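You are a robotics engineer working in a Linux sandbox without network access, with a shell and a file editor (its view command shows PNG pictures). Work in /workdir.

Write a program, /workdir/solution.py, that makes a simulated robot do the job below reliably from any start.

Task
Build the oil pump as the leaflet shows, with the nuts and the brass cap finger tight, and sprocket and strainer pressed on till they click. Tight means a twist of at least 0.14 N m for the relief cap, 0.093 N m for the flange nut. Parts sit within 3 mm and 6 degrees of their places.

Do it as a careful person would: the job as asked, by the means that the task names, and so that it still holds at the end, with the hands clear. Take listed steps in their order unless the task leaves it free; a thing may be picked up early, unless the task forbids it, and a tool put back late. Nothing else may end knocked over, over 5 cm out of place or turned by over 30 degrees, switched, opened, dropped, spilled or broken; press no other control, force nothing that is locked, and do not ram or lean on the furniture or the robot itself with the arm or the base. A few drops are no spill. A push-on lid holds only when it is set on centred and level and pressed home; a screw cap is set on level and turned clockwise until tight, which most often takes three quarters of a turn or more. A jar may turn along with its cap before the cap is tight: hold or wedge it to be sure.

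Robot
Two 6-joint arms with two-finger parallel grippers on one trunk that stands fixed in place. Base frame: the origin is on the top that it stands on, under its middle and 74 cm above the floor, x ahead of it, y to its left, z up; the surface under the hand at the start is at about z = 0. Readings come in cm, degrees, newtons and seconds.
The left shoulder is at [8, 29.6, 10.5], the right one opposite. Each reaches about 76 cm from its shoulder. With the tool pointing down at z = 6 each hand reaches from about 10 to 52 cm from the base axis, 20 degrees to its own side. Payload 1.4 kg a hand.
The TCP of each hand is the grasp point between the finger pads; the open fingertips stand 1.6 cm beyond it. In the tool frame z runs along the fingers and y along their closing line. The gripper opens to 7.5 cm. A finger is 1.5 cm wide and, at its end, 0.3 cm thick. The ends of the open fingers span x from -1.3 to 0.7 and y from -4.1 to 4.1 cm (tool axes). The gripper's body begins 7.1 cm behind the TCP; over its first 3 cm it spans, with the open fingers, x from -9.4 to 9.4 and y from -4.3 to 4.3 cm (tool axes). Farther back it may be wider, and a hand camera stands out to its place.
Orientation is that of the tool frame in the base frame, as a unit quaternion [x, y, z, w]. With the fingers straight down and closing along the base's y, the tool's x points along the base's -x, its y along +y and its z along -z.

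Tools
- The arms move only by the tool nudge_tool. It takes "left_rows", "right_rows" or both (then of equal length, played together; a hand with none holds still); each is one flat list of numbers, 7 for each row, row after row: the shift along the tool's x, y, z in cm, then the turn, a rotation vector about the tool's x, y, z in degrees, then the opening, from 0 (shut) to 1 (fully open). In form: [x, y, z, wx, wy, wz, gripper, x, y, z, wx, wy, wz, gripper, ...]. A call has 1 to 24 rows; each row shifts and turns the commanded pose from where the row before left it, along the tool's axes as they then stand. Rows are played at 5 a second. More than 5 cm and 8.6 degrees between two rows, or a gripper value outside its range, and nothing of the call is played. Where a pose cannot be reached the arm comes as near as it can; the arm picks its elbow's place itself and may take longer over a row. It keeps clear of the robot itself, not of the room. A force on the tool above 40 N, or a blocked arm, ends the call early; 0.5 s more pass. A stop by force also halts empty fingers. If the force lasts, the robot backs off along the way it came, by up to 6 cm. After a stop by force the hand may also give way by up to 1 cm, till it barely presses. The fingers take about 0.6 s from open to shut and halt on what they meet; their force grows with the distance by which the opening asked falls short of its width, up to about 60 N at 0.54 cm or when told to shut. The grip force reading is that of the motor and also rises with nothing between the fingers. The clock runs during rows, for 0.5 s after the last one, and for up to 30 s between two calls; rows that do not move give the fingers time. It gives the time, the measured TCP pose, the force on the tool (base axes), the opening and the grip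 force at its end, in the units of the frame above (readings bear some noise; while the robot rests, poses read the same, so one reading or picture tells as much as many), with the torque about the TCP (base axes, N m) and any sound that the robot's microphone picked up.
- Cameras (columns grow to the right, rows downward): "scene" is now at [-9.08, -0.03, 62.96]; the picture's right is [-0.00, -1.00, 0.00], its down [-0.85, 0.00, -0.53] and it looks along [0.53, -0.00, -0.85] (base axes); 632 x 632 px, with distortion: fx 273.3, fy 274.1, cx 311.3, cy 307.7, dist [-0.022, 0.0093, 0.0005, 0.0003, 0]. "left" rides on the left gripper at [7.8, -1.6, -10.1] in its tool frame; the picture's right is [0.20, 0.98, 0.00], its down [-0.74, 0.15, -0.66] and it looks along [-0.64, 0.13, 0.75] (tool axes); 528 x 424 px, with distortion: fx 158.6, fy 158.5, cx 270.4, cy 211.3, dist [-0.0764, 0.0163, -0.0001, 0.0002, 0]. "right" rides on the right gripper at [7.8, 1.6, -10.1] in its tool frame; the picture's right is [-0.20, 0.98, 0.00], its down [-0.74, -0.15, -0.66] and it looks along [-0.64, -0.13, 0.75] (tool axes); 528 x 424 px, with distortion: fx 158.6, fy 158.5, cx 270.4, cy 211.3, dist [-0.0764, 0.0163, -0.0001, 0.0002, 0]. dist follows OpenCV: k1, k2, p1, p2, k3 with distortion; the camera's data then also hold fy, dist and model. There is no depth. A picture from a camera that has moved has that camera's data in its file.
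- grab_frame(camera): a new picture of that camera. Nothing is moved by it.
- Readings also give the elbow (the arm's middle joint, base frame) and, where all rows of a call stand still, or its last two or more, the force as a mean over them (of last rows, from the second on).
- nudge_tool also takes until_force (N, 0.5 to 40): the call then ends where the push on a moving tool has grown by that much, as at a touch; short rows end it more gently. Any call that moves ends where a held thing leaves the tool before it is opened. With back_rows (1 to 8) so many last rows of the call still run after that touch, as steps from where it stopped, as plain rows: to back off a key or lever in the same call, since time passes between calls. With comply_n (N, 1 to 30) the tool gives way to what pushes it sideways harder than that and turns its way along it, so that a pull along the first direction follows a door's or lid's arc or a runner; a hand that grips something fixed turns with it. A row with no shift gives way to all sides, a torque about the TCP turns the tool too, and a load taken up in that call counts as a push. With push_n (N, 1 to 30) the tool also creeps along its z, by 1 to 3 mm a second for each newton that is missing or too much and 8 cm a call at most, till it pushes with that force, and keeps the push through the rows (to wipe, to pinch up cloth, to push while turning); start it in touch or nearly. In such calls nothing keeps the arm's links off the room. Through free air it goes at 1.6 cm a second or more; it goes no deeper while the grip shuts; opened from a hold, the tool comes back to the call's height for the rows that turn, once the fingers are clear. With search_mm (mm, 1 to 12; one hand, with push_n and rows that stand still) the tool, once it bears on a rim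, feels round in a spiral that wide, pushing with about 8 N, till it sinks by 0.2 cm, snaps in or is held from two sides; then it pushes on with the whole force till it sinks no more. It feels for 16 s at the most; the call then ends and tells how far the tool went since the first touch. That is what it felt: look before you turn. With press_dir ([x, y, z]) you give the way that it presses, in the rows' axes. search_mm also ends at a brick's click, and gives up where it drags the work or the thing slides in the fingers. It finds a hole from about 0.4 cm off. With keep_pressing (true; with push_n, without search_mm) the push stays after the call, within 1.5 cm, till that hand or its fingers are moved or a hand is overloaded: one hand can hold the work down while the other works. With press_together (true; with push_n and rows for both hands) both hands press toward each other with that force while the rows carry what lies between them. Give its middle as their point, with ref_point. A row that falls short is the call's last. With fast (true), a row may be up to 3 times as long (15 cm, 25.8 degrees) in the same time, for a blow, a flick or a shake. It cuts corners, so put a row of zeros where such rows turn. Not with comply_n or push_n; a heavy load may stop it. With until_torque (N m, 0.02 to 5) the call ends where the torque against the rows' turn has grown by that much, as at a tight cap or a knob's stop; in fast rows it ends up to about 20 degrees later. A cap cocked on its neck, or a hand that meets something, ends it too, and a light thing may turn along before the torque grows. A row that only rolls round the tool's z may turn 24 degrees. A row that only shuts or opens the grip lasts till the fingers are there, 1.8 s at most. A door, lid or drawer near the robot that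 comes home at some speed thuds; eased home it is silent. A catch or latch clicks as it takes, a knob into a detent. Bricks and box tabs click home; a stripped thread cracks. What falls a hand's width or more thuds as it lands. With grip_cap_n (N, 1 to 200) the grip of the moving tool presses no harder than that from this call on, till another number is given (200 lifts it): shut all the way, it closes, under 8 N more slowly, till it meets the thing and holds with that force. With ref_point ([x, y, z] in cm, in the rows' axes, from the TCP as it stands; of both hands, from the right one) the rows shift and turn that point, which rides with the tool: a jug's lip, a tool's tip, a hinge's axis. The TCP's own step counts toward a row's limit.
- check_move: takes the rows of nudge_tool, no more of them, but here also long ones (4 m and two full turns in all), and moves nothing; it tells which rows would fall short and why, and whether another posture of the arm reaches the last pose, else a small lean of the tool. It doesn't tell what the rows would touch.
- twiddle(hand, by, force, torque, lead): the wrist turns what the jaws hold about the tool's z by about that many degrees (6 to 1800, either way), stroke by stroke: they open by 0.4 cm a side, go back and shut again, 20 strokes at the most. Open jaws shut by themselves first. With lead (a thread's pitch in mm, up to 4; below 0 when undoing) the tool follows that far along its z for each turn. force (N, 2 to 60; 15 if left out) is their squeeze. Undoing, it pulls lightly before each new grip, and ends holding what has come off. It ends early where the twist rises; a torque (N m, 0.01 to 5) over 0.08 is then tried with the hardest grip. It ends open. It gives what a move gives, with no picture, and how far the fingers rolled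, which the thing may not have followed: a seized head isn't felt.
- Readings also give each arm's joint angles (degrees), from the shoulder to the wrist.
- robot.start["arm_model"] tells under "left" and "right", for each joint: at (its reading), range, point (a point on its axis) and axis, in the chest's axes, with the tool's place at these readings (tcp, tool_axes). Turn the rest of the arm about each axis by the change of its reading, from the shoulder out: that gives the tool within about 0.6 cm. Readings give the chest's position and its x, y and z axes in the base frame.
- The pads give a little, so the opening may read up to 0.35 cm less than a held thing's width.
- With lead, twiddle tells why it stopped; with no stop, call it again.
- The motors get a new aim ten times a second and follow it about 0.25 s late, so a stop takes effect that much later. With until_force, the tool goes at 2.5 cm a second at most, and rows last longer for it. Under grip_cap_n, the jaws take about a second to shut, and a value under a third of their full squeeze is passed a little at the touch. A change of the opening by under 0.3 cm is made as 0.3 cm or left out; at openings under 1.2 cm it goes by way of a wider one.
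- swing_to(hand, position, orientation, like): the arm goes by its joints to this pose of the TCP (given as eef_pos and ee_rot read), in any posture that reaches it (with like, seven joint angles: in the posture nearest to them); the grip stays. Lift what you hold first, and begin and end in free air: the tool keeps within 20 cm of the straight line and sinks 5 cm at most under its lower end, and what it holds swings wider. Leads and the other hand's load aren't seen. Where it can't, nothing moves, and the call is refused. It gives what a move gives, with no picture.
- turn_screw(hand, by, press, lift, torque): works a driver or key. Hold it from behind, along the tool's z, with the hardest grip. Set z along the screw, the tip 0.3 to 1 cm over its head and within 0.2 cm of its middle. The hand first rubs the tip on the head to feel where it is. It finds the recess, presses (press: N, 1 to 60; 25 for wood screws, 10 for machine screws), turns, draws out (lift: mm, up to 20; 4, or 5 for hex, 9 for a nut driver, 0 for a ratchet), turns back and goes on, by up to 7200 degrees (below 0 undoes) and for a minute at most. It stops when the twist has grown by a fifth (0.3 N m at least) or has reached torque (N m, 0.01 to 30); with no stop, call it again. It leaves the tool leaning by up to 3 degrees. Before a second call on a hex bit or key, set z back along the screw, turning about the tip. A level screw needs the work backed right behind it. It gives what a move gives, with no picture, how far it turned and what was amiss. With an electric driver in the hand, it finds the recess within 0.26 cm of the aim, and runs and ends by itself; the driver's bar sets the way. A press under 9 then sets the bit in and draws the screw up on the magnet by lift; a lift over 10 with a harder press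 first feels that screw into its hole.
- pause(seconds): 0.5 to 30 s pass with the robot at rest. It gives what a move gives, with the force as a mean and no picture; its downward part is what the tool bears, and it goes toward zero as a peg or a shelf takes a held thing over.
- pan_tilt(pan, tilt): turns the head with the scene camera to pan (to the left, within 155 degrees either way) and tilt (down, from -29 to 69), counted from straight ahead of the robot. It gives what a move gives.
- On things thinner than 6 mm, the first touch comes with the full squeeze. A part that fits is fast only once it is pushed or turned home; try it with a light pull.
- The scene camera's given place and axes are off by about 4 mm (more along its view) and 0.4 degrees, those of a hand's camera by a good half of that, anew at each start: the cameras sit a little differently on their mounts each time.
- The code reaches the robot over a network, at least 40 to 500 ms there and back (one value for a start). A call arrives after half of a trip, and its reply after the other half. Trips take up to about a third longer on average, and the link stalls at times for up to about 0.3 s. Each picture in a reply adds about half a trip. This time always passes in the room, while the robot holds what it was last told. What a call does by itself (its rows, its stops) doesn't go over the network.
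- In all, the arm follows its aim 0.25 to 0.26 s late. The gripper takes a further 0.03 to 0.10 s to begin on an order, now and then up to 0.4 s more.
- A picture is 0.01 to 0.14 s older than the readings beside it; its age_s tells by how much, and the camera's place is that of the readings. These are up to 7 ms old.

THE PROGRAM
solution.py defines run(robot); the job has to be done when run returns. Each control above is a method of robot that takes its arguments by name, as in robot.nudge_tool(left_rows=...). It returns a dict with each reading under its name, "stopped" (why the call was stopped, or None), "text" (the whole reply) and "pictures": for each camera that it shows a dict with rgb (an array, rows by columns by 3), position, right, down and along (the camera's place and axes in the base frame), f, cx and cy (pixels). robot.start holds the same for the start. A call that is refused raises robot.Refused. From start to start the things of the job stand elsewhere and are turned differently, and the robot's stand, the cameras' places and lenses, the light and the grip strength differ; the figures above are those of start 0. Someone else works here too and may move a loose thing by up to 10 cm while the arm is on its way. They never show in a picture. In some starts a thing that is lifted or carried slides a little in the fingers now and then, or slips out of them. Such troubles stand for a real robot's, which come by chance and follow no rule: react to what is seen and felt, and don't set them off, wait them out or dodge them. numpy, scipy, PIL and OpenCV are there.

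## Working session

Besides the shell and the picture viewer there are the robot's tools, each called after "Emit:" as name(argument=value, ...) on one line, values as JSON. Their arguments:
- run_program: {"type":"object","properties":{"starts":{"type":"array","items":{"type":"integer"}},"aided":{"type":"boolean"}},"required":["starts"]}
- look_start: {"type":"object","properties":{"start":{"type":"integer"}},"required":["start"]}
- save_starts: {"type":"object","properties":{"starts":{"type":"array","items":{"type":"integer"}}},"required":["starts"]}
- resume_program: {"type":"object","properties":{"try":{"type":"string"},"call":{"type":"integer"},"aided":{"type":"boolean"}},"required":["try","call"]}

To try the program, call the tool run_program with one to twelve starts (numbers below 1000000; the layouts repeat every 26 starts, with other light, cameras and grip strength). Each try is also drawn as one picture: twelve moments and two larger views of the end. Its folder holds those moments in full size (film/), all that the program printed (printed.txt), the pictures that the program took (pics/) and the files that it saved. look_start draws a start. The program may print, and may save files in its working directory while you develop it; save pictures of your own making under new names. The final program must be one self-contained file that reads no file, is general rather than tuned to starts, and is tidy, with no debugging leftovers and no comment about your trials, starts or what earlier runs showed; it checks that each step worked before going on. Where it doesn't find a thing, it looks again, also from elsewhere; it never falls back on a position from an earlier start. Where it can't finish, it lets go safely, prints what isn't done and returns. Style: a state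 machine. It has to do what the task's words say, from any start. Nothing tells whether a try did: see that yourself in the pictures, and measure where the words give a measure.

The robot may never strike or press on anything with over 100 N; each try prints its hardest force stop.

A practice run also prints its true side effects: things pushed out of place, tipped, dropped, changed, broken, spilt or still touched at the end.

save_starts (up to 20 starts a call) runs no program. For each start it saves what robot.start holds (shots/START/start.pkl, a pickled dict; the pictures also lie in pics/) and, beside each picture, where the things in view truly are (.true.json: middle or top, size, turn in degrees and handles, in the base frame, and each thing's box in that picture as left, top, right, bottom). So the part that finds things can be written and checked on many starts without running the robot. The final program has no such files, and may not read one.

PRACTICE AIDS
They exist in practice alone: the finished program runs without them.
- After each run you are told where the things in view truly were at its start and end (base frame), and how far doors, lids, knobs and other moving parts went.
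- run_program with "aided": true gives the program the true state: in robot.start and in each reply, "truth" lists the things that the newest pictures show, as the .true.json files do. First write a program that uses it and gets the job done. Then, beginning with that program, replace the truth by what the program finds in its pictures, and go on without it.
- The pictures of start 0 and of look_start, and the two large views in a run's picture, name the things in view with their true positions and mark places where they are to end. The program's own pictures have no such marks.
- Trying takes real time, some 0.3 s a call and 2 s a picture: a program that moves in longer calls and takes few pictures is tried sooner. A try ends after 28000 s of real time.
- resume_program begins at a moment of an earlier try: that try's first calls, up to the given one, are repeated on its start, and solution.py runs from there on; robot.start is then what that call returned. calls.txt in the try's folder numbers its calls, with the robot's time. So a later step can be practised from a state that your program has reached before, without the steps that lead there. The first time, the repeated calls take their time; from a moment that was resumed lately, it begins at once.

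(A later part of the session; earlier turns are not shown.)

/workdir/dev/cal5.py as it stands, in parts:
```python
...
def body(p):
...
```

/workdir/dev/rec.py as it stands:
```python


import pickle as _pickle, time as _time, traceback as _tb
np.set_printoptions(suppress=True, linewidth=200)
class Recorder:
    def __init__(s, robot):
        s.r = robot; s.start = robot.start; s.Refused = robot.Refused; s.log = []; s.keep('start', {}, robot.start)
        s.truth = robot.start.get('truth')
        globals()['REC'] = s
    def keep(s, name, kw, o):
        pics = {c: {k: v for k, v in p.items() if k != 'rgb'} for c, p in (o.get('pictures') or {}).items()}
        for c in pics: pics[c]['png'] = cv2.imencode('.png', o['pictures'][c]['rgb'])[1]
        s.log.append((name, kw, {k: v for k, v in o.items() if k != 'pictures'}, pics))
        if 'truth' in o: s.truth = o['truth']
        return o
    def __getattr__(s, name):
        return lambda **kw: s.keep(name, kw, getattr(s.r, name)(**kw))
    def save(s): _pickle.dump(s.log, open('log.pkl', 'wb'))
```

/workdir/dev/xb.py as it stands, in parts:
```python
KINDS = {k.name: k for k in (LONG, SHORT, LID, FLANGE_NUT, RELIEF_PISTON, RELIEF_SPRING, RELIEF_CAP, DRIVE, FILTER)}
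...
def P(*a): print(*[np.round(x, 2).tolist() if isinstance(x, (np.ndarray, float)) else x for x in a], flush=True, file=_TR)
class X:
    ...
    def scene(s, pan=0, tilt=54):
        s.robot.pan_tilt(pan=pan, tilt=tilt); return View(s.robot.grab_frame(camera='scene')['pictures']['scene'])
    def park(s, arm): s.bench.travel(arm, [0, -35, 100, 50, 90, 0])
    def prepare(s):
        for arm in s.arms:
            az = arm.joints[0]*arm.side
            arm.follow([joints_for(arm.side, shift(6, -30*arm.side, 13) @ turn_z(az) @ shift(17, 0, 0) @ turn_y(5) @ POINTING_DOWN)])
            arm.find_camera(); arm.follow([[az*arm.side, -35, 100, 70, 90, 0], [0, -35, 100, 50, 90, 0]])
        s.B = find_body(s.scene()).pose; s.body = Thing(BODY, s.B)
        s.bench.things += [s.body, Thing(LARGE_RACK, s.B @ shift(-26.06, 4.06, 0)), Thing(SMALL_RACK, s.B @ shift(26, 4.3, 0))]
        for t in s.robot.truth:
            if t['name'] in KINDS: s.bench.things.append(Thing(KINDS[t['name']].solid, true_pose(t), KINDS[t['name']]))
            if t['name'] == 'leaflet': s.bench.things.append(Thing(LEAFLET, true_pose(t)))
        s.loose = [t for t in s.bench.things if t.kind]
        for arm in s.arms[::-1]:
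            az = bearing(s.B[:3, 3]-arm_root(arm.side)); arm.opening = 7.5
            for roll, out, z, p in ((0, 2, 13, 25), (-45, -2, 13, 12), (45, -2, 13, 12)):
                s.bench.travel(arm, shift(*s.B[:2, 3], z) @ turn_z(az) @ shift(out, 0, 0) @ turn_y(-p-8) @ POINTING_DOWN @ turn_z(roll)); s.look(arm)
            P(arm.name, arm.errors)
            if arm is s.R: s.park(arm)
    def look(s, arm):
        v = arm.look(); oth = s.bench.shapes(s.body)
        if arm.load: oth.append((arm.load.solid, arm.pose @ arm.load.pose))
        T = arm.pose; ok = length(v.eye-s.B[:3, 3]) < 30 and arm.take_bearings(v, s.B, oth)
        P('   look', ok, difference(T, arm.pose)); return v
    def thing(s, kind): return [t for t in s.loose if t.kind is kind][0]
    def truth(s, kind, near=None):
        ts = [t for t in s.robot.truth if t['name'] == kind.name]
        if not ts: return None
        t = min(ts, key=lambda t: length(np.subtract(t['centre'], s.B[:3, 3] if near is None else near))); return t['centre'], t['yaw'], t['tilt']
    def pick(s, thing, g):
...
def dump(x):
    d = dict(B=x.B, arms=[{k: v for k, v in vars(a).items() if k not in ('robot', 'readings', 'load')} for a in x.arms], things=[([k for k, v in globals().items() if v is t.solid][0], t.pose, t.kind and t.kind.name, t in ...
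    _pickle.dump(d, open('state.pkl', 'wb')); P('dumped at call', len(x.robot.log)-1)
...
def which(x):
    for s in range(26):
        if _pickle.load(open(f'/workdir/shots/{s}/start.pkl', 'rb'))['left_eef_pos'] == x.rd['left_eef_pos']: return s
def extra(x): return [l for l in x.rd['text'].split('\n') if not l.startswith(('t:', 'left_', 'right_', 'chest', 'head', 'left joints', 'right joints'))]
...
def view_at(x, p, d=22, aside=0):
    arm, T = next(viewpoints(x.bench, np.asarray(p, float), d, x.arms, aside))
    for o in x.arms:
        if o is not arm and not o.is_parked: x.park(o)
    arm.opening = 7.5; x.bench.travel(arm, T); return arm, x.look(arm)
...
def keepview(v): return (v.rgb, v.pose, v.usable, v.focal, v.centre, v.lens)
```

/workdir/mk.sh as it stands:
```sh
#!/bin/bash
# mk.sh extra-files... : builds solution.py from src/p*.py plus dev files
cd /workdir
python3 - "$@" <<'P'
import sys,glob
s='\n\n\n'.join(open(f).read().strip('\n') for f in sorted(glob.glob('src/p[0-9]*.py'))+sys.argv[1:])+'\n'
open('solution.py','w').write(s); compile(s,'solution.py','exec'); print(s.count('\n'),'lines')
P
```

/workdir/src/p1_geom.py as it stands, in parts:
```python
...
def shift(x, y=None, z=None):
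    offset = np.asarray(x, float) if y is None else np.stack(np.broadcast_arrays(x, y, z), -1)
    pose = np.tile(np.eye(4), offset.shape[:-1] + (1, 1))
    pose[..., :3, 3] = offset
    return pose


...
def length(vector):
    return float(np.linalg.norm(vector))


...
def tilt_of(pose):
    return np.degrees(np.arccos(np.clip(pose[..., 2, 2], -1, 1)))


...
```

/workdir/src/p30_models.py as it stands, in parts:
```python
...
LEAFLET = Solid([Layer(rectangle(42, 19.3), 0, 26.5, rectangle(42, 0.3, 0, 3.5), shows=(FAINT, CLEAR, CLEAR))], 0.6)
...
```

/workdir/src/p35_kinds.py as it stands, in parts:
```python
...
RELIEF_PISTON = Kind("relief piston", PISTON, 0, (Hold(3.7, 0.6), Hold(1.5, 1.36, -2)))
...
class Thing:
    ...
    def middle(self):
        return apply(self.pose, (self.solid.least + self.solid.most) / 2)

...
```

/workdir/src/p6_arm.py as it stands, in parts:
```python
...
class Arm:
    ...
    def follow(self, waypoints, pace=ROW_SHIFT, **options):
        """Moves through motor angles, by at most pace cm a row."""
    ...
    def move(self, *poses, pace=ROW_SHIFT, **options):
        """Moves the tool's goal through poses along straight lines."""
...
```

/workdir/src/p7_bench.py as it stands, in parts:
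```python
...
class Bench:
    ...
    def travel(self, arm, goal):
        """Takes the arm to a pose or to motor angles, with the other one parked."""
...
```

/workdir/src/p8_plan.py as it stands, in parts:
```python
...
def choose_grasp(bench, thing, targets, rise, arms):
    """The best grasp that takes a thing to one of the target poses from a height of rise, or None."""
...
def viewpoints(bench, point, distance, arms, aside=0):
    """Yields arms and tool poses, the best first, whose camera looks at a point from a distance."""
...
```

```bash
cd /workdir && for s in 8 10 12; do echo == $s; tail -n +9 runs/017_start$s/trace.txt | grep -v look | cut -c1-170 | sed 's/, / /g' | head -$((s==8?75:22)); done
```

```text
== 8
relief piston left lean 15.0 [-0.12 -0.12 4.74] 2.4 3.34 [26.99 52.03 45.52 65.99 88.13 3.35] [43.87 38.19 63.27 62.39 90.68 13.6] 1.19
   see relief piston 0.48 [0.6 -0.55 0.0 0.0 0.0 -0.0]
   see relief piston 0.36 [-0.01 0.06 0.01 -0.03 0.01 0.0]
   miss [-0.02 0.16 -0.14 0.28 0.24 0.31]
   grip 0.46 0.6 49.1 [-0.05 0.0 -0.02]
   inhand 0.57 94 [0.15 -0.01 0.04] [0.06 0.57 -0.02] [0.05 0.02 0.07 0.28 0.94 0.3]
  aligned [-0.01 0.02 3.23 -0.15 0.01 0.02] ([39.0 -2.1 8.1] -76.0 1)
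   [0.02 -0.04 2.63 -0.07 0.13 0.03] [0.08 0.06 0.03] [1.5 -1.5 1.4 0.04 0.04 0.02]
   [0.03 -0.07 2.61 -0.33 -0.07 0.02] [0.07 0.05 0.51] [0.9 -1.9 3.6 0.04 -0.01 0.01]
   [0.01 -0.12 2.55 -0.66 -0.35 -0.01] [0.02 0.01 0.95] [1.9 -1.5 6.0 0.08 0.03 -0.05]
   inhand 0.58 93 [0.03 0.0 0.0] [0.0 0.07 0.0] [0.05 0.02 0.07 0.28 0.94 0.3]
[0.05 -0.07 2.63 -0.44 -0.34 0.12] ([39.0 -2.2 7.5] -76.0 1)
2 [0.03 -0.05 2.64 -0.35 -0.21 0.11] [-0.9 -1.2 1.3 0.01 0.01 0.0] [] ([39.0 -2.2 7.5] -76.0 1)
3 [0.01 -0.04 2.6 -0.27 -0.1 0.1] [-0.9 0.6 2.0 0.01 -0.01 0.06] [] ([39.0 -2.2 7.5] -76.0 1)
4 [0.02 -0.04 2.57 -0.29 -0.1 0.11] [-1.0 1.1 3.4 -0.02 -0.06 0.01] [] ([39.0 -2.2 7.5] -76.0 1)
5 [0.03 -0.01 2.54 -0.39 -0.08 0.11] [-6.3 4.4 1.8 0.0 -0.1 0.07] [] ([39.0 -2.2 7.5] -76.0 1)
6 [-0.04 0.03 2.22 -0.02 0.39 0.03] [-5.1 3.5 2.2 -0.02 -0.08 0.02] [] ([39.0 -2.2 7.2] -76.0 1)
8 [-0.01 0.03 1.86 0.2 0.46 0.02] [-3.5 3.0 5.2 0.01 0.03 -0.04] [] ([39.0 -2.2 6.8] -76.0 1)
10 [0.01 0.08 0.93 0.62 0.69 0.05] [2.2 -2.1 6.1 -0.01 0.03 -0.01] [] ([39.0 -2.2 5.9] -76.0 0)
([39.0 -2.2 5.9] -76.0 0)
relief spring right lean 15.0 [-0.16 0.0 2.32] 3.0 4.99 [31.45 -19.18 143.43 44.26 94.04 15.2] [39.3 33.7 70.33 63.6 91.72 6.67] 0.64
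   see relief spring 0.75 [0.38 -0.37 -0.01 -0.0 -0.0 0.0]
   see relief spring 0.64 [-0.01 0.09 -0.04 0.04 -0.03 -0.0]
   miss [-0.06 -0.09 -0.05 0.0 0.12 -0.16]
   grip 1.13 1.2 12.2 [0.09 0.0 -0.04]
   inhand 0.69 51 [-0.06 -0.01 -0.03] [0.02 0.0 -0.01] [0.04 0.02 0.06 0.3 0.93 0.3]
  aligned [-0.03 0.01 2.45 0.06 0.26 0.07] ([38.9 -2.2 9.6] 30.0 0)
   [0.05 0.07 2.1 0.13 0.17 0.07] [-0.03 0.08 0.21] [0.6 0.0 0.5 0.0 -0.02 -0.01]
   [0.01 0.01 1.53 0.0 0.25 0.05] [-0.07 0.03 0.15] [0.9 1.5 1.1 0.0 0.03 0.01]
   [0.08 0.07 1.03 0.01 0.24 0.04] [0.0 0.09 0.15] [-0.1 -0.6 0.6 -0.02 0.04 -0.01]
   [0.04 0.02 0.27 -0.09 0.42 0.04] [-0.02 0.03 -0.11] [-3.9 -3.0 -1.2 -0.03 0.04 0.0]
   [0.05 0.03 -0.09 -0.02 0.33 0.04] [-0.02 0.03 0.03] [1.9 2.1 2.1 -0.05 0.04 -0.02]
   [0.05 0.02 -0.11 0.19 0.02 0.03] [-0.05 0.04 0.5] [0.3 -0.1 3.4 -0.06 0.03 0.02]
   [0.05 0.03 -0.12 0.47 -0.28 0.05] [-0.05 0.03 0.99] [0.5 -0.8 5.7 -0.04 0.02 -0.06]
   inhand 0.63 45 [-0.04 -0.01 -0.01] [0.02 -0.16 -0.01] [0.05 0.02 0.06 0.3 0.93 0.3]
[0.04 0.0 -0.1 0.49 -0.32 0.06] ([38.9 -2.3 7.1] 30.0 1)
2 [0.03 -0.02 -0.09 0.59 -0.52 0.05] [1.8 1.4 3.3 -0.04 0.03 -0.02] [] ([38.9 -2.3 7.0] 30.0 1)
3 [0.03 -0.02 -0.12 0.59 -0.53 0.05] [2.6 2.3 6.9 0.0 0.07 -0.02] [] ([38.9 -2.3 7.0] 30.0 1)
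4 [0.03 -0.04 -0.11 0.63 -0.65 0.03] [1.9 1.8 5.6 0.0 -0.01 -0.01] [] ([38.9 -2.3 7.0] 30.0 1)
([38.9 -2.3 7.0] 30.0 1)
dumped at call 107
relief cap right lean 15.0 [0.08 -0.13 1.6] 4.4 4.69 [7.98 -24.22 147.81 46.85 98.46 32.3] [39.36 33.77 74.0 59.69 91.74 6.73] 0.24
   see relief cap 0.74 [0.24 -0.38 -0.05 -0.0 0.0 -1.45]
   see relief cap 0.74 [0.09 -0.08 -0.06 -0.01 -0.0 -0.41]
   miss [0.06 0.09 0.14 0.32 0.02 0.37]
   grip 2.58 2.6 36.4 [0.05 0.0 0.13]
   inhand 0.72 81 [-0.0 -0.01 0.01] [0.01 -0.06 -0.14] [0.04 0.02 0.05 0.29 0.97 0.84]
  aligned [-0.01 -0.0 2.83 -0.06 0.06 -0.08] ([38.9 -2.3 9.1] -90.0 0)
   [0.01 -0.05 2.46 -0.06 0.05 -0.08] [-0.03 -0.02 -0.32] [4.5 3.5 1.4 -0.04 0.04 -0.05]
   [0.02 -0.12 1.88 -0.25 0.01 -0.13] [-0.08 -0.0 -0.4] [0.6 0.5 -0.3 -0.04 0.01 0.01]
   [-0.02 -0.16 1.33 -0.32 0.09 -0.13] [-0.1 -0.06 -0.45] [2.8 3.3 0.5 -0.02 0.04 -0.02]
   [0.01 -0.12 0.9 -0.18 -0.01 -0.18] [-0.14 0.05 -0.39] [-2.4 -2.2 -1.9 0.06 -0.01 -0.02]
   [0.04 -0.07 0.91 0.17 -0.38 -0.17] [-0.08 0.04 0.12] [3.7 3.4 4.8 -0.01 0.08 0.02]
   [0.02 -0.1 0.73 0.28 -0.56 -0.18] [-0.08 -0.01 0.44] [2.9 2.4 5.0 -0.03 0.0 0.0]
   [0.03 -0.11 0.7 0.5 -0.87 -0.18] [-0.06 -0.05 0.91] [3.8 2.8 7.1 0.02 0.03 0.0]
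   inhand 0.74 81 [-0.02 -0.01 0.01] [0.02 -0.0 -0.08] [0.04 0.02 0.05 0.29 0.97 0.84]
[-0.0 -0.1 0.7 0.47 -0.77 -0.0] ([38.8 -2.4 7.0] -90.0 1)
2 [-0.02 -0.13 0.74 0.62 -0.98 0.01] [6.3 5.7 4.7 -0.02 0.06 -0.01] [] ([38.8 -2.4 7.0] -90.0 1)
4 [-0.04 -0.14 0.67 0.51 -1.03 0.12] [-2.8 -2.2 1.7 0.03 0.0 -0.03] [] ([38.8 -2.4 7.0] -90.0 1)
6 [-0.05 -0.14 0.67 0.78 -1.34 0.11] [0.7 0.5 7.6 0.05 0.02 -0.03] [] ([38.8 -2.4 7.0] -90.0 1)
8 [-0.06 -0.12 0.63 0.94 -1.54 0.13] [-2.1 -2.4 7.3 0.12 -0.01 0.11] [] ([38.8 -2.4 7.0] -90.0 2)
span -95.0 115.0
0 [0.1 0.09 0.74 0.88 -0.07 -79.81] [0.09 0.09 0.34 0.63 -0.57 0.24] [2.8 1.1 1.1 0.07 -0.02 0.02] 2.58 155.0 []
    back [-0.21 0.05 0.87 -0.16 -0.12 100.32]
([38.9 -2.3 7.1] -170.0 0) 6.8
1 [0.08 -0.02 0.78 0.86 -0.0 -80.05] [0.04 0.12 0.4 0.68 -0.82 0.14] [1.8 1.3 1.5 0.08 -0.02 0.04] 2.58 164.5 []
    back [-0.13 0.02 0.85 -0.08 -0.36 100.2]
2 [0.15 -0.11 0.75 0.96 0.14 -80.18] [0.05 -0.02 0.42 0.72 -0.53 -0.03] [-2.8 -2.1 0.6 0.06 -0.05 0.07] 2.58 172.5 []
    back [-0.22 0.07 0.73 -0.39 -0.19 100.13]
3 [0.13 -0.05 0.63 0.94 0.15 -79.96] [0.06 0.01 0.35 0.72 -0.52 0.07] [-5.5 -5.1 1.0 0.05 -0.05 0.01] 2.58 181.1 []
    back [-0.18 0.04 0.76 -0.14 -0.12 100.11]
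([39.0 -2.2 6.8] 10.0 1) 11.37
4 [0.25 -0.22 0.56 0.61 -0.58 -80.08] [0.24 -0.15 0.34 0.08 -0.99 0.13] [2.4 2.2 1.0 -0.06 -0.08 0.09] 2.58 190.0 []
    back [-0.16 0.17 0.67 -0.37 -0.15 100.03]
5 [0.12 -0.14 0.53 0.53 -0.56 -79.6] [0.0 -0.01 0.35 0.02 -0.78 0.51] [-6.2 -4.7 0.1 -0.04 -0.09 0.08] 2.58 199.4 []
== 10
relief piston right lean 7.5 [-0.03 -0.03 4.75] 2.4 4.54 [-15.71 38.69 68.96 60.41 88.86 -1.51] [28.82 22.16 87.88 58.1 90.24 14.02] 1.88
   see relief piston 0.35 [0.61 -1.26 0.0 -0.0 0.0 -0.0]
   see relief piston 0.31 [0.01 0.01 -0.0 -0.01 0.01 -0.0]
   miss [-0.02 0.04 -0.09 -0.1 0.16 0.27]
   grip 0.0 0.6 9.3 [-0.04 0.0 -0.3]
   inhand 0.16 82 [0.01 -0.0 0.0] [0.02 0.06 -0.0] [0.08 0.02 0.07 0.29 0.95 0.3]
  aligned [-0.03 0.01 3.09 0.09 0.13 0.22] ([48.2 -41.8 2.1] -43.0 0)
   [-0.06 -0.02 2.72 0.01 0.24 0.29] [0.05 -0.0 0.2] [-0.4 1.1 0.5 0.0 0.0 -0.01]
   [-0.11 -0.08 2.15 -0.12 0.31 0.29] [-0.01 -0.02 0.12] [-1.3 -0.4 -1.2 -0.04 0.03 -0.01]
   [-0.17 -0.12 1.56 -0.17 0.39 0.28] [-0.07 -0.04 0.03] [0.3 0.0 0.2 0.0 0.01 -0.01]
   [-0.11 -0.07 1.17 -0.12 0.28 0.31] [-0.02 -0.0 0.13] [0.8 0.1 0.7 -0.02 0.02 -0.02]
   [-0.11 -0.07 0.71 -0.03 0.14 0.31] [-0.02 -0.03 0.17] [0.3 -0.1 1.0 0.01 0.0 0.01]
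   [-0.09 -0.07 0.29 -0.03 0.13 0.31] [-0.01 -0.01 0.25] [0.6 0.3 0.8 0.0 0.03 -0.01]
   [-0.06 -0.05 -0.17 -0.03 0.12 0.32] [0.05 -0.04 0.29] [0.3 -0.8 4.6 -0.01 -0.06 -0.02]
   [-0.05 -0.02 -0.2 0.11 0.02 0.39] [0.07 -0.06 0.75] [1.7 0.7 6.4 0.0 0.01 -0.06]
   [-0.03 -0.01 -0.26 0.16 -0.21 0.43] [0.02 0.05 1.19] [2.1 0.2 11.0 -0.02 0.08 -0.02]
   inhand 0.0 0 [-0.0 0.0 -0.0] [0.0 0.0 0.0] [0.1 0.03 0.07 0.3 1.0 0.3]
[-0.01 0.02 -0.13 0.27 -0.09 0.35] ([48.2 -41.8 2.1] -43.0 0)
2 [-0.03 -0.03 -0.07 0.31 -0.19 0.3] [1.5 1.2 2.3 -0.06 0.02 -0.02] [] ([48.2 -41.8 2.1] -43.0 0)
3 [-0.01 -0.08 -0.08 0.19 -0.22 0.27] [2.9 2.9 5.3 -0.02 0.03 -0.06] [] ([48.2 -41.8 2.1] -43.0 0)
4 [-0.0 -0.08 -0.11 0.26 -0.37 0.28] [1.3 0.6 5.2 -0.02 0.05 -0.02] [] ([48.2 -41.8 2.1] -43.0 0)
5 [-0.01 -0.08 -0.15 0.25 -0.38 0.28] [0.8 0.5 6.4 0.03 -0.04 -0.01] [] ([48.2 -41.8 2.1] -43.0 0)
== 12
relief piston right lean 15.0 [0.17 0.05 4.74] 2.4 4.03 [45.8 14.13 105.39 45.33 90.32 5.51] [39.88 31.42 74.84 58.64 90.71 6.73] 2.77
   see relief piston 0.43 [-0.61 0.08 -0.0 0.0 0.0 0.0]
   see relief piston 0.42 [-0.02 -0.04 0.0 0.01 -0.0 0.0]
   miss [-0.03 0.01 0.0 0.15 0.06 0.0]
   grip 0.48 0.6 35.6 [-0.04 0.0 -0.11]
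   inhand 0.56 90 [-0.04 -0.0 -0.02] [0.0 -0.11 -0.0] [0.05 0.02 0.06 0.28 0.88 0.3]
  aligned [-0.02 0.02 3.12 0.11 -0.02 -0.2] ([39.1 -2.2 7.8] -166.0 0)
   [-0.01 -0.02 2.73 0.17 -0.12 -0.24] [-0.1 0.04 -0.11] [3.2 2.7 2.2 -0.01 0.01 -0.05]
   [-0.01 -0.03 2.51 0.34 -0.32 -0.24] [-0.13 0.04 0.16] [2.7 1.8 3.1 -0.05 0.04 0.06]
   [-0.01 -0.03 2.17 0.34 -0.33 -0.24] [-0.14 0.04 0.32] [2.8 3.8 5.1 -0.09 0.01 -0.01]
   [0.01 -0.01 1.81 0.63 -0.63 -0.23] [-0.13 0.02 0.46] [2.1 2.5 3.0 0.0 0.04 0.0]
   [0.02 -0.02 1.55 0.69 -0.73 -0.24] [-0.17 0.06 0.7] [-0.2 -1.1 1.9 -0.08 0.03 -0.03]
   [0.02 -0.03 1.08 0.69 -0.73 -0.24] [-0.15 0.03 0.73] [0.6 0.6 3.3 -0.04 0.01 0.0]
   [0.02 -0.04 0.58 0.69 -0.73 -0.25] [-0.16 0.04 0.73] [1.3 1.0 3.9 -0.09 0.05 0.02]
   [0.04 -0.04 0.13 0.73 -0.84 -0.25] [-0.13 0.01 0.77] [-4.2 -2.4 1.4 -0.03 0.01 -0.01]
   [0.07 -0.02 -0.06 0.83 -0.95 -0.25] [-0.12 0.04 1.08] [2.0 2.1 7.1 -0.08 0.07 -0.03]
   inhand 0.32 5 [0.01 -0.0 0.0] [-0.0 0.04 0.0] [0.09 0.03 0.07 0.3 0.98 0.3]
[-0.04 -0.01 -0.05 0.84 -0.8 -0.21] ([39.0 -2.2 4.7] -166.0 1)
2 [-0.05 -0.04 -0.02 0.72 -0.71 -0.22] [0.3 0.1 1.5 -0.03 0.03 -0.02] [] ([39.0 -2.2 4.7] -166.0 1)
3 [-0.1 -0.01 -0.09 0.7 -0.74 -0.13] [-3.6 -2.4 -0.3 -0.07 0.0 0.05] [] ([39.0 -2.2 4.7] -166.0 1)
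4 [-0.12 0.01 -0.11 0.69 -0.75 -0.1] [-5.6 -4.5 1.8 0.04 -0.03 0.08] [] ([39.0 -2.2 4.7] -166.0 1)
5 [-0.13 0.03 -0.1 0.77 -0.76 -0.09] [1.8 0.2 5.0 -0.02 0.05 0.01] [] ([39.0 -2.2 4.7] -166.0 1)
```

```bash
cd /workdir && grep -v -e look -e back runs/017_start8/trace.txt | sed 's/, / /g' | tail -n 47 | cut -c1-130; echo; grep -v -e look -e back runs/017_start12/trace.txt | sed 's/, / /g' | grep -e '^(' -e '^[0-9]* \[.*\] \[.*\] \[.*\] 2' | cut -c1-130 | head -30
```

```text
0 [0.1 0.09 0.74 0.88 -0.07 -79.81] [0.09 0.09 0.34 0.63 -0.57 0.24] [2.8 1.1 1.1 0.07 -0.02 0.02] 2.58 155.0 []
([38.9 -2.3 7.1] -170.0 0) 6.8
1 [0.08 -0.02 0.78 0.86 -0.0 -80.05] [0.04 0.12 0.4 0.68 -0.82 0.14] [1.8 1.3 1.5 0.08 -0.02 0.04] 2.58 164.5 []
2 [0.15 -0.11 0.75 0.96 0.14 -80.18] [0.05 -0.02 0.42 0.72 -0.53 -0.03] [-2.8 -2.1 0.6 0.06 -0.05 0.07] 2.58 172.5 []
3 [0.13 -0.05 0.63 0.94 0.15 -79.96] [0.06 0.01 0.35 0.72 -0.52 0.07] [-5.5 -5.1 1.0 0.05 -0.05 0.01] 2.58 181.1 []
([39.0 -2.2 6.8] 10.0 1) 11.37
4 [0.25 -0.22 0.56 0.61 -0.58 -80.08] [0.24 -0.15 0.34 0.08 -0.99 0.13] [2.4 2.2 1.0 -0.06 -0.08 0.09] 2.58 190.0 []
5 [0.12 -0.14 0.53 0.53 -0.56 -79.6] [0.0 -0.01 0.35 0.02 -0.78 0.51] [-6.2 -4.7 0.1 -0.04 -0.09 0.08] 2.58 199.4 []
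6 [0.12 -0.14 0.46 0.69 -0.54 -79.6] [0.13 -0.17 0.33 0.14 -0.85 0.25] [-5.3 -6.3 0.2 -0.01 -0.02 0.09] 2.58 208.0 []
([39.0 -2.2 6.5] -170.0 0) 13.88
7 [0.17 -0.14 0.44 0.8 -0.23 -79.56] [0.08 -0.03 0.37 0.46 -0.8 0.56] [2.2 2.4 1.8 -0.05 0.04 0.08] 2.58 217.8 []
8 [0.13 -0.11 0.42 1.02 -0.54 -79.54] [-0.0 0.01 0.39 0.37 -1.06 0.58] [2.6 2.2 0.7 -0.3 0.37 0.09] 2.58 226.6 []
9 [0.18 -0.23 0.31 0.67 -0.54 -79.75] [0.1 -0.15 0.33 0.13 -0.84 0.27] [-6.1 -5.7 -0.6 0.03 -0.06 0.08] 2.58 235.8 []
([39.0 -2.2 6.3] 10.0 0) 14.03
the right arm was stopped: stopped in row 4 (right hand): the torque grew by the amount asked; the commanded pose is now the measu
10 [0.08 0.2 0.16 0.33 -0.91 35.54] [0.0 0.0 0.0 0.0 0.0 0.0] [-0.9 -1.2 0.7 0.13 0.11 -0.19] 2.58 243.1 ['stopped in row 4 (right
48.54 [0.07 0.16 0.17 0.11 -0.13 50.06] 0.03 2.55 []
([39.0 -2.2 6.3] -40.0 0)
46.54 [0.11 0.12 0.17 0.03 -0.1 47.9] 0.05 2.55 []
44.54 [0.08 0.15 0.19 0.16 -0.17 46.21] 0.08 2.55 []
42.54 [0.11 0.13 0.19 0.04 -0.04 44.09] 0.1 2.55 []
([39.0 -2.2 6.3] -46.0 0)
40.54 [0.08 0.15 0.2 0.19 -0.1 42.25] 0.1 2.55 []
38.54 [0.12 0.12 0.19 0.07 -0.14 40.55] 0.13 2.55 []
36.54 [0.12 0.13 0.19 0.08 -0.11 38.61] 0.13 2.55 []
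([39.0 -2.2 6.3] -51.0 0)
34.54 [0.13 0.1 0.19 0.1 -0.09 36.59] 0.2 2.55 []
32.54 [0.1 0.14 0.19 0.15 -0.18 34.74] 0.19 2.55 []
30.54 [0.06 0.19 0.18 0.16 -0.17 32.92] 0.19 2.55 []
([39.0 -2.2 6.3] -57.0 0)
28.54 [0.07 0.19 0.17 0.08 -0.2 31.03] 0.22 2.55 []
26.54 [0.09 0.18 0.17 0.1 -0.05 28.87] 0.22 2.55 []
24.54 [0.11 0.14 0.18 -0.01 -0.1 27.19] 0.26 2.55 []
([39.0 -2.2 6.3] -63.0 0)
22.54 [0.09 0.17 0.18 -0.05 -0.09 24.95] 0.28 2.55 []
20.54 [0.1 0.16 0.18 -0.05 -0.04 24.08] 0.45 2.55 []
18.54 [0.12 0.14 0.17 -0.18 -0.16 23.48] 0.68 2.55 []
([39.0 -2.2 6.3] -66.0 0)
16.54 [0.14 0.11 0.17 -0.13 -0.34 22.66] 0.85 2.55 []
14.54 [0.17 0.08 0.17 -0.29 -0.44 21.48] 0.98 2.58 []
12.54 [0.15 0.05 0.18 -0.28 -0.33 19.52] 0.98 2.61 []
([39.0 -2.2 6.3] -66.0 0)
10.54 [0.14 -0.04 0.18 -0.32 -0.36 17.41] 0.94 2.64 []
8.54 [0.1 -0.04 0.18 -0.4 -0.27 15.41] 0.98 2.7 []
6.54 [0.07 -0.08 0.18 -0.55 -0.06 12.76] 0.88 2.73 []
([39.0 -2.2 6.3] -66.0 0)
([39.0 -2.2 6.3] -66.0 0)

([39.0 -2.2 4.7] -166.0 1)
([38.9 -2.3 5.9] 0.0 1)
0 [0.04 -0.01 0.41 0.15 -0.54 -84.52] [0.16 -0.13 0.08 -0.17 -0.51 0.19] [5.6 2.8 4.0 -0.05 -0.03 0.09] 2.58 175.2 []
([39.0 -2.2 6.7] -55.0 0) 7.71
1 [-0.15 0.23 0.48 0.32 0.05 -84.26] [-0.07 0.15 0.14 0.33 -0.39 0.49] [4.5 4.6 3.6 -0.14 0.09 0.07] 2.58 184.9 []
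2 [-0.15 0.19 0.47 0.42 0.1 -84.1] [-0.02 0.03 0.21 0.31 -0.24 0.53] [-2.1 -1.9 1.6 -0.15 0.07 0.1] 2.58 193.6 []
3 [-0.2 0.28 0.49 0.11 -0.14 -84.27] [-0.07 0.13 0.28 -0.04 -0.22 0.36] [5.8 4.1 2.7 -0.1 0.13 0.1] 2.58 202.7 []
([39.0 -2.2 6.5] 125.0 0) 10.14
4 [-0.26 0.31 0.38 -0.23 0.04 -83.94] [-0.13 0.21 0.2 -0.13 -0.03 0.73] [-3.1 -1.4 0.4 0.09 -0.12 0.07] 2.58 211.9 []
5 [-0.18 0.27 0.37 0.04 -0.0 -84.02] [-0.05 0.13 0.26 -0.0 -0.08 0.61] [6.1 4.8 3.1 -0.13 0.1 0.08] 2.58 221.1 []
6 [-0.37 0.09 0.21 -0.55 1.16 -43.27] [0.0 0.0 0.0 0.0 0.0 0.0] [-4.5 -3.4 0.6 0.11 -0.1 -0.19] 2.58 228.7 ['stopped in row 9 (rig
([39.0 -2.2 6.3] -1.0 0)
([39.0 -2.2 6.3] -5.0 0)
([39.0 -2.2 6.3] -10.0 0)
([39.0 -2.2 6.3] -15.0 0)
([39.0 -2.2 6.3] -15.0 0)
([39.0 -2.2 6.3] -15.0 0)
([39.0 -2.2 6.3] -15.0 0)
([39.0 -2.2 6.3] -14.0 0)
([39.0 -2.2 6.3] -14.0 0)
```

```bash
cd /workdir && python3 - <<'E'
s=open('dev/xb.py').read()
a=s.index("        for arm in s.arms[::-1]:");b=s.index("    def look(s")
s=s[:a]+'''        for arm in s.arms[::-1]:
            arm.opening = 7.5
            for aside, d in ((0, 24), (-45, 19), (45, 19)):
                for _, T in viewpoints(s.bench, s.body.middle, d, [arm], aside):
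                    s.bench.travel(arm, T); s.look(arm); break
            P(arm.name, arm.errors)
'''+s[b:]
open('dev/xb.py','w').write(s)
E
cat > dev/x5.py <<'E'
def go(x):
    s = which(x); x.prepare(); rng = np.random.default_rng(int(abs(x.B[0, 3])*1000)); out = []; done = []
    def shot(p):
        try: arm, v = view_at(x, np.r_[p[:2]+rng.normal(size=2)*2, 0])
        except (StopIteration, Setback) as e: P('no view', p, str(e)); return
        out.append((keepview(v), arm.name, p, x.robot.truth)); done.append(p)
    for t in sorted(x.loose, key=lambda t: -t.middle[1]):
        if all(length(t.middle-p) > 8 for p in done): shot(t.middle)
    try:
        for k in rng.permutation(8)[:4]:
            kind = list(KINDS.values())[k]; t = x.thing(kind)
            if tilt_of(t.pose) > 5 or kind is RELIEF_PISTON and 0: continue
            g = choose_grasp(x.bench, t, (shift(0, 0, 6) @ t.pose)[None], 1, x.arms)
            if not g: continue
            try:
                p0 = t.middle; x.pick(t, g); arm = g.arm
                arm.move(shift(0, 0, 4.5) @ arm.goal); arm.opening = 7.5; arm.load = None
                arm.follow([arm.aim+(rng.choice((-5, 5)), 0, 0, 0, 0, 0)], 1.5); x.robot.pause(seconds=3); P(extra(x))
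                x.park(arm); x.scene(); tr = x.truth(kind, p0); P('DROP', kind.name, p0, tr, tr and length(np.subtract(tr[0], p0)))
                if tr: shot(np.array(tr[0]))
            except Setback as e: P(str(e)); g.arm.load = None
    finally:
        _pickle.dump((x.B, [t.pose for t in x.bench.things if t.solid is LEAFLET], out), open('insp.pkl', 'wb'))
E
./mk.sh dev/rec.py dev/xb.py dev/x5.py
```

```text
1370 lines
```

Emit:
run_program(starts=[26,29,30,35,10,39,44,47,50,51], aided=true)

```text
start 26: the program ran to its end; ended at 203 s after 124 calls; force stops 0; side effects: none; picture: runs/018_start26/film.png
truly, at the start (base frame, cm): long shaft gear middle [14.6, 24.0, 3.7], turned -78.0 degrees; short shaft gear middle [13.3, 7.3, 2.4], turned -135.0 degrees; pump cover middle [37.5, 17.2, 1.1], turned 117.0 degrees; relief piston middle [69.6, -10.8, 2.1], turned -21.0 degrees; relief spring middle [55.5, 1.4, 1.3], turned 81.0 degrees; flange nut middle [58.2, -31.9, 0.6], turned -19.0 degrees; flange nut middle [51.7, 4.5, 0.6], turned -164.0 degrees; flange nut middle [30.1, -27.9, 0.6], turned 170.0 degrees; relief cap middle [39.0, -36.0, 1.5], turned 34.0 degrees; drive sprocket middle [23.9, -20.0, 0.7], turned -66.0 degrees; oil strainer middle [30.6, -14.5, 1.6], turned -6.0 degrees; leaflet middle [61.4, 18.6, 13.3], turned -45.0 degrees
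truly, at the end (base frame, cm): long shaft gear middle [14.6, 24.0, 3.7], turned -78.0 degrees; short shaft gear middle [13.3, 7.3, 2.4], turned -135.0 degrees; pump cover middle [37.5, 17.2, 1.1], turned 117.0 degrees; relief piston middle [72.4, -9.1, 0.7], turned -59.0 degrees; relief spring middle [54.1, 2.6, 0.6], turned 53.0 degrees; flange nut middle [57.6, -32.7, 0.6], turned -24.0 degrees; flange nut middle [51.7, 4.5, 0.6], turned -164.0 degrees; flange nut middle [30.1, -27.9, 0.6], turned 170.0 degrees; relief cap middle [29.8, -33.2, 1.4], turned 59.0 degrees; drive sprocket middle [23.9, -20.0, 0.7], turned -66.0 degrees; oil strainer middle [30.6, -14.5, 1.6], turned -6.0 degrees; leaflet middle [61.4, 18.6, 13.3], turned -45.0 degrees; white grease can middle [18.4, 63.6, 9.7], turned -44.0 degrees

start 29: the program ran to its end; ended at 201 s after 122 calls; force stops 0; side effects: none; picture: runs/018_start29/film.png
truly, at the start (base frame, cm): long shaft gear middle [49.3, 2.9, 3.7], turned -45.0 degrees; short shaft gear middle [27.2, 40.6, 2.4], turned -40.0 degrees; pump cover middle [26.3, 14.6, 1.1], turned 173.0 degrees; relief piston middle [17.2, 7.4, 2.1], turned -85.0 degrees; relief spring middle [43.9, 1.8, 1.3], turned 49.0 degrees; flange nut middle [52.4, -37.7, 0.6], turned 74.0 degrees; flange nut middle [48.5, -3.6, 0.6], turned 26.0 degrees; flange nut middle [2.6, -16.7, 0.6], turned 14.0 degrees; relief cap middle [32.5, -16.2, 1.5], turned 160.0 degrees; drive sprocket middle [12.9, 19.8, 0.7], turned -69.0 degrees; oil strainer middle [24.9, -8.4, 2.0], turned 20.0 degrees; leaflet middle [64.0, -1.2, 13.3], turned -89.0 degrees; engine oil bottle middle [68.0, -60.0, 10.2], turned -89.0 degrees; white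 grease can middle [68.0, 62.0, 9.7], turned -89.0 degrees; white grease can cap middle [68.0, 62.0, 18.7], turned -89.0 degrees
truly, at the end (base frame, cm): long shaft gear middle [49.3, 2.9, 3.7], turned -45.0 degrees; short shaft gear middle [27.2, 40.6, 2.4], turned -40.0 degrees; pump cover middle [27.6, 20.5, 1.1], turned 177.0 degrees; relief piston middle [17.2, 7.4, 2.1], turned -85.0 degrees; flange nut middle [52.4, -37.7, 0.6], turned 74.0 degrees; flange nut middle [48.5, -3.6, 0.6], turned 26.0 degrees; flange nut middle [2.6, -16.7, 0.6], turned 14.0 degrees; relief cap middle [32.5, -16.2, 1.5], turned 160.0 degrees; drive sprocket middle [12.9, 19.8, 0.7], turned -69.0 degrees; oil strainer middle [24.9, -8.4, 2.0], turned 20.0 degrees

start 30: the program ran to its end; ended at 191 s after 122 calls; force stops 0; side effects: none; picture: runs/018_start30/film.png
truly, at the start (base frame, cm): long shaft gear middle [49.5, 51.1, 3.7], turned 104.0 degrees; short shaft gear middle [19.5, 37.4, 2.4], turned 118.0 degrees; pump cover middle [32.2, 61.7, 1.1], turned -41.0 degrees; relief piston middle [32.4, 1.5, 2.1], turned 100.0 degrees; relief spring middle [29.0, 9.2, 1.3], turned 85.0 degrees; flange nut middle [22.5, 29.4, 0.6], turned -74.0 degrees; flange nut middle [56.7, 24.9, 0.6], turned -127.0 degrees; flange nut middle [50.7, 14.3, 0.6], turned 132.0 degrees; relief cap middle [17.8, 9.5, 1.5], turned 90.0 degrees; drive sprocket middle [41.6, 49.1, 0.8], turned -122.0 degrees; oil strainer middle [53.1, 39.9, 1.6], turned -26.0 degrees; engine oil bottle middle [73.0, -25.0, 10.2], turned -89.0 degrees
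truly, at the end (base frame, cm): long shaft gear middle [49.5, 51.1, 3.7], turned 104.0 degrees; short shaft gear middle [19.5, 37.4, 2.4], turned 118.0 degrees; pump cover middle [32.9, 61.7, 1.1], turned -41.0 degrees; relief piston middle [27.9, -0.9, 0.7], turned 118.0 degrees; relief spring middle [27.1, 12.4, 0.6], turned 33.0 degrees; flange nut middle [22.5, 29.4, 0.6], turned -74.0 degrees; flange nut middle [56.7, 24.9, 0.6], turned -127.0 degrees; flange nut middle [50.7, 14.3, 0.6], turned 132.0 degrees; relief cap middle [16.5, 11.7, 1.4], turned 30.0 degrees; drive sprocket middle [41.6, 49.1, 0.8], turned -122.0 degrees; oil strainer middle [53.1, 39.9, 1.6], turned -26.0 degrees

start 35: the program ran to its end; ended at 195 s after 128 calls; force stops 0; side effects: none; picture: runs/018_start35/film.png
truly, at the start (base frame, cm): long shaft gear middle [27.4, -9.5, 3.7], turned 69.0 degrees; short shaft gear middle [25.7, 4.1, 2.4], turned 139.0 degrees; pump cover middle [51.6, 10.8, 1.1], turned -1.0 degrees; relief piston middle [50.8, -37.9, 2.1], turned -83.0 degrees; relief spring middle [53.8, -22.4, 1.3], turned 45.0 degrees; flange nut middle [38.7, 9.7, 0.6], turned -137.0 degrees; flange nut middle [16.5, -17.0, 0.6], turned -81.0 degrees; flange nut middle [26.6, -2.8, 0.6], turned -14.0 degrees; relief cap middle [34.0, -19.0, 1.5], turned 154.0 degrees; drive sprocket middle [26.5, 29.0, 0.7], turned -145.0 degrees; oil strainer middle [37.3, 22.2, 2.5], turned 172.0 degrees; leaflet middle [68.7, -6.5, 13.3], turned -89.0 degrees; white grease can middle [73.0, 57.0, 9.7], turned -89.0 degrees; white grease can cap middle [73.0, 57.0, 18.7], turned -89.0 degrees
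truly, at the end (base frame, cm): long shaft gear middle [27.4, -9.5, 3.7], turned 69.0 degrees; short shaft gear middle [23.1, 6.1, 1.8], turned 67.0 degrees; pump cover middle [52.0, 10.3, 1.1], turned 3.0 degrees; relief piston middle [47.9, -37.6, 0.7], turned -98.0 degrees; relief spring middle [53.8, -22.4, 1.3], turned 45.0 degrees; flange nut middle [38.2, 9.9, 0.6], turned -137.0 degrees; flange nut middle [16.5, -17.0, 0.6], turned -81.0 degrees; flange nut middle [26.6, -2.8, 0.6], turned -14.0 degrees; relief cap middle [34.0, -19.0, 1.5], turned 154.0 degrees; drive sprocket middle [26.5, 29.0, 0.7], turned -145.0 degrees; oil strainer middle [37.3, 22.2, 2.5], turned 172.0 degrees; leaflet middle [68.7, -6.5, 13.3], turned -89.0 degrees; engine oil bottle middle [73.0, -65.0, 10.2], turned -89.0 degrees

start 10: the program ran to its end; ended at 167 s after 103 calls; force stops 0; side effects: none; picture: runs/018_start10/film.png
truly, at the start (base frame, cm): long shaft gear middle [30.6, 0.8, 3.7], turned 60.0 degrees; short shaft gear middle [35.8, 22.2, 1.8], turned 88.0 degrees; pump cover middle [27.1, 12.7, 1.1], turned -179.0 degrees; relief piston middle [48.4, -41.9, 2.1], turned -59.0 degrees; relief spring middle [41.0, -20.8, 1.3], turned 171.0 degrees; flange nut middle [29.6, -21.1, 0.6], turned 173.0 degrees; flange nut middle [50.3, -37.0, 0.6], turned 166.0 degrees; flange nut middle [47.2, -21.8, 0.6], turned 111.0 degrees; relief cap middle [22.3, -22.6, 1.5], turned 29.0 degrees; drive sprocket middle [50.0, 20.8, 0.7], turned 136.0 degrees; oil strainer middle [37.3, 37.0, 1.6], turned 105.0 degrees; leaflet middle [70.0, 1.4, 13.3], turned -86.0 degrees; white grease can middle [73.0, 57.0, 9.7], turned -89.0 degrees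; white grease can cap middle [73.0, 57.0, 18.7], turned -89.0 degrees
truly, at the end (base frame, cm): long shaft gear middle [30.6, 0.8, 3.7], turned 60.0 degrees; short shaft gear middle [35.8, 22.2, 1.8], turned 88.0 degrees; pump cover middle [27.7, 13.3, 1.1], turned -176.0 degrees; relief spring middle [41.0, -20.8, 1.3], turned 171.0 degrees; flange nut middle [29.6, -21.1, 0.6], turned 173.0 degrees; relief cap middle [24.2, -20.8, 1.4], turned -26.0 degrees; drive sprocket middle [50.0, 20.8, 0.7], turned 136.0 degrees; oil strainer middle [37.3, 37.0, 1.6], turned 105.0 degrees; leaflet middle [70.0, 1.4, 13.3], turned -86.0 degrees

start 39: the program ran to its end; ended at 171 s after 117 calls; force stops 0; side effects: none; picture: runs/018_start39/film.png
truly, at the start (base frame, cm): long shaft gear middle [24.5, 80.4, 3.7], turned 78.0 degrees; pump cover middle [10.9, 49.8, 1.1], turned 39.0 degrees; relief piston middle [4.7, 16.4, 2.1], turned 151.0 degrees; relief spring middle [16.2, 13.7, 1.3], turned 177.0 degrees; flange nut middle [17.9, 29.1, 0.6], turned 14.0 degrees; flange nut middle [26.2, 14.2, 0.6], turned 108.0 degrees; flange nut middle [24.9, 6.0, 0.6], turned 101.0 degrees; relief cap middle [20.1, 0.5, 1.5], turned -42.0 degrees; drive sprocket middle [21.9, 69.6, 0.7], turned -104.0 degrees; oil strainer middle [9.2, 64.2, 1.6], turned 35.0 degrees; leaflet middle [49.8, 50.4, 13.3], turned -77.0 degrees; engine oil bottle middle [63.0, -20.0, 10.2], turned -89.0 degrees
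truly, at the end (base frame, cm): short shaft gear middle [14.6, 38.5, 2.4], turned 128.0 degrees; pump cover middle [10.5, 49.5, 1.1], turned 41.0 degrees; relief piston middle [4.7, 16.4, 2.1], turned 151.0 degrees; relief spring middle [16.2, 13.7, 1.3], turned 177.0 degrees; flange nut middle [17.9, 29.1, 0.6], turned 14.0 degrees; flange nut middle [26.2, 14.2, 0.6], turned 108.0 degrees; flange nut middle [24.9, 6.0, 0.6], turned 101.0 degrees; relief cap middle [20.1, 0.5, 1.5], turned -42.0 degrees; drive sprocket middle [21.9, 69.6, 0.7], turned -104.0 degrees; engine oil bottle middle [63.0, -20.0, 10.2], turned -89.0 degrees

start 44: the program ran to its end; ended at 104 s after 78 calls; force stops 0; side effects: none; picture: runs/018_start44/film.png
truly, at the start (base frame, cm): long shaft gear middle [32.1, 63.0, 3.7], turned 164.0 degrees; short shaft gear middle [35.6, 59.6, 1.8], turned -88.0 degrees; pump cover middle [52.7, 58.5, 1.1], turned -83.0 degrees; relief piston middle [17.4, 28.0, 2.1], turned 150.0 degrees; relief spring middle [29.6, 19.3, 1.3], turned -113.0 degrees; flange nut middle [24.5, 7.2, 0.6], turned -141.0 degrees; flange nut middle [21.1, 12.8, 0.6], turned -111.0 degrees; flange nut middle [40.9, 18.6, 0.6], turned -56.0 degrees; relief cap middle [49.9, 12.4, 1.5], turned -140.0 degrees; drive sprocket middle [21.8, 75.2, 0.7], turned 137.0 degrees; oil strainer middle [25.9, 39.3, 1.6], turned 149.0 degrees; engine oil bottle middle [73.0, -20.0, 10.2], turned -89.0 degrees; leaflet middle [70.8, 47.6, 13.3], turned -91.0 degrees
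truly, at the end (base frame, cm): relief piston middle [17.4, 28.0, 2.1], turned 150.0 degrees; relief spring middle [29.6, 19.3, 1.3], turned -113.0 degrees; flange nut middle [27.4, 0.4, 0.6], turned -149.0 degrees; flange nut middle [21.1, 12.8, 0.6], turned -111.0 degrees; flange nut middle [40.9, 18.6, 0.6], turned -56.0 degrees; relief cap middle [49.1, 11.0, 1.5], turned -155.0 degrees; oil strainer middle [25.9, 39.3, 1.6], turned 149.0 degrees

start 47: the program ran to its end; ended at 225 s after 121 calls; force stops 0; side effects: none; picture: runs/018_start47/film.png
truly, at the start (base frame, cm): long shaft gear middle [48.5, 55.5, 3.7], turned 130.0 degrees; short shaft gear middle [29.6, 76.1, 2.4], turned 109.0 degrees; pump cover middle [22.6, 49.9, 1.1], turned -147.0 degrees; relief piston middle [45.1, 6.0, 2.1], turned 69.0 degrees; relief spring middle [49.4, 35.3, 1.3], turned 179.0 degrees; flange nut middle [49.2, 16.6, 0.6], turned -105.0 degrees; flange nut middle [26.9, 5.6, 0.6], turned 74.0 degrees; flange nut middle [15.1, 10.9, 0.6], turned 77.0 degrees; relief cap middle [22.1, 1.7, 1.5], turned 153.0 degrees; drive sprocket middle [18.9, 73.9, 0.7], turned -173.0 degrees; oil strainer middle [15.3, 24.0, 1.6], turned -178.0 degrees; leaflet middle [63.8, 27.6, 13.3], turned -88.0 degrees; engine oil bottle middle [68.0, -25.0, 10.2], turned -89.0 degrees
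truly, at the end (base frame, cm): long shaft gear middle [48.5, 55.5, 3.7], turned 130.0 degrees; short shaft gear middle [29.6, 76.1, 2.4], turned 109.0 degrees; pump cover middle [22.6, 49.9, 1.1], turned -147.0 degrees; relief piston middle [45.1, 6.0, 2.1], turned 69.0 degrees; relief spring middle [49.4, 35.3, 1.3], turned 179.0 degrees; flange nut middle [49.2, 16.6, 0.6], turned -105.0 degrees; flange nut middle [26.9, 5.6, 0.6], turned 74.0 degrees; flange nut middle [15.1, 10.9, 0.6], turned 77.0 degrees; relief cap middle [16.9, 1.5, 1.4], turned -22.0 degrees; drive sprocket middle [18.6, 72.6, 0.7], turned -173.0 degrees; oil strainer middle [15.3, 24.0, 1.6], turned -178.0 degrees; leaflet middle [63.8, 27.6, 13.3], turned -88.0 degrees; engine oil bottle middle [68.0, -25.0, 10.2], turned -89.0 degrees

start 50: the program ran to its end; ended at 208 s after 122 calls; force stops 0; side effects: none; picture: runs/018_start50/film.png
truly, at the start (base frame, cm): long shaft gear middle [11.5, 16.6, 3.7], turned 174.0 degrees; short shaft gear middle [42.2, 0.4, 2.4], turned -40.0 degrees; pump cover middle [20.1, -2.6, 1.1], turned 92.0 degrees; relief piston middle [66.9, -18.6, 2.1], turned 13.0 degrees; relief spring middle [31.1, -29.3, 1.3], turned -72.0 degrees; flange nut middle [65.0, -32.8, 0.6], turned 27.0 degrees; flange nut middle [43.9, -30.3, 0.6], turned 55.0 degrees; flange nut middle [67.0, -39.6, 0.6], turned 55.0 degrees; relief cap middle [53.6, -23.1, 1.5], turned -150.0 degrees; drive sprocket middle [29.8, -13.8, 0.7], turned 116.0 degrees; oil strainer middle [45.0, 17.7, 1.6], turned 18.0 degrees; white grease can middle [25.5, 56.6, 9.7], turned -44.0 degrees; white grease can cap middle [25.5, 56.6, 18.7], turned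 -44.0 degrees; leaflet middle [71.5, -0.7, 13.3], turned -38.0 degrees
truly, at the end (base frame, cm): long shaft gear middle [4.3, 13.2, 1.8], turned -31.0 degrees; short shaft gear middle [37.0, -0.9, 2.1], turned 178.0 degrees; pump cover middle [20.1, -2.6, 1.1], turned 92.0 degrees; relief piston middle [66.9, -18.6, 2.1], turned 13.0 degrees; relief spring middle [31.1, -29.3, 1.3], turned -72.0 degrees; flange nut middle [65.0, -32.8, 0.6], turned 27.0 degrees; flange nut middle [43.9, -30.3, 0.6], turned 55.0 degrees; flange nut middle [67.0, -39.6, 0.6], turned 55.0 degrees; relief cap middle [47.6, -26.8, 1.4], turned -22.0 degrees; drive sprocket middle [29.8, -13.8, 0.7], turned 116.0 degrees; oil strainer middle [45.0, 17.7, 1.6], turned 18.0 degrees; leaflet middle [71.5, -0.7, 13.3], turned -38.0 degrees

start 51: the program ran to its end; ended at 158 s after 96 calls; force stops 0; side effects: none; picture: runs/018_start51/film.png
truly, at the start (base frame, cm): long shaft gear middle [45.0, 26.0, 3.7], turned -137.0 degrees; short shaft gear middle [55.2, 33.6, 2.4], turned 79.0 degrees; pump cover middle [72.5, 7.7, 1.1], turned -176.0 degrees; relief piston middle [20.8, 10.0, 2.1], turned 172.0 degrees; relief spring middle [24.6, -8.6, 1.3], turned 19.0 degrees; flange nut middle [0.9, -13.4, 0.6], turned -166.0 degrees; flange nut middle [39.9, -12.0, 0.6], turned 18.0 degrees; flange nut middle [43.6, -9.0, 0.6], turned -27.0 degrees; relief cap middle [30.1, 13.7, 1.5], turned -53.0 degrees; drive sprocket middle [62.2, 38.8, 0.7], turned -133.0 degrees; oil strainer middle [45.7, -3.0, 2.1], turned 145.0 degrees; leaflet middle [52.4, -20.6, 13.3], turned -133.0 degrees; engine oil bottle middle [19.8, -62.2, 10.2], turned -134.0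 degrees
truly, at the end (base frame, cm): long shaft gear middle [35.8, 25.1, 1.6], turned -79.0 degrees; pump cover middle [72.5, 7.7, 1.1], turned -176.0 degrees; relief piston middle [20.8, 10.0, 2.1], turned 172.0 degrees; relief spring middle [23.1, -9.5, 0.6], turned -69.0 degrees; flange nut middle [0.9, -13.4, 0.6], turned -166.0 degrees; flange nut middle [39.9, -12.0, 0.6], turned 18.0 degrees; flange nut middle [43.6, -9.0, 0.6], turned -27.0 degrees; relief cap middle [30.1, 13.7, 1.5], turned -53.0 degrees; oil strainer middle [45.7, -3.0, 2.1], turned 145.0 degrees; leaflet middle [52.4, -20.6, 13.3], turned -133.0 degrees; engine oil bottle middle [19.8, -62.2, 10.2], turned -134.0 degrees
```

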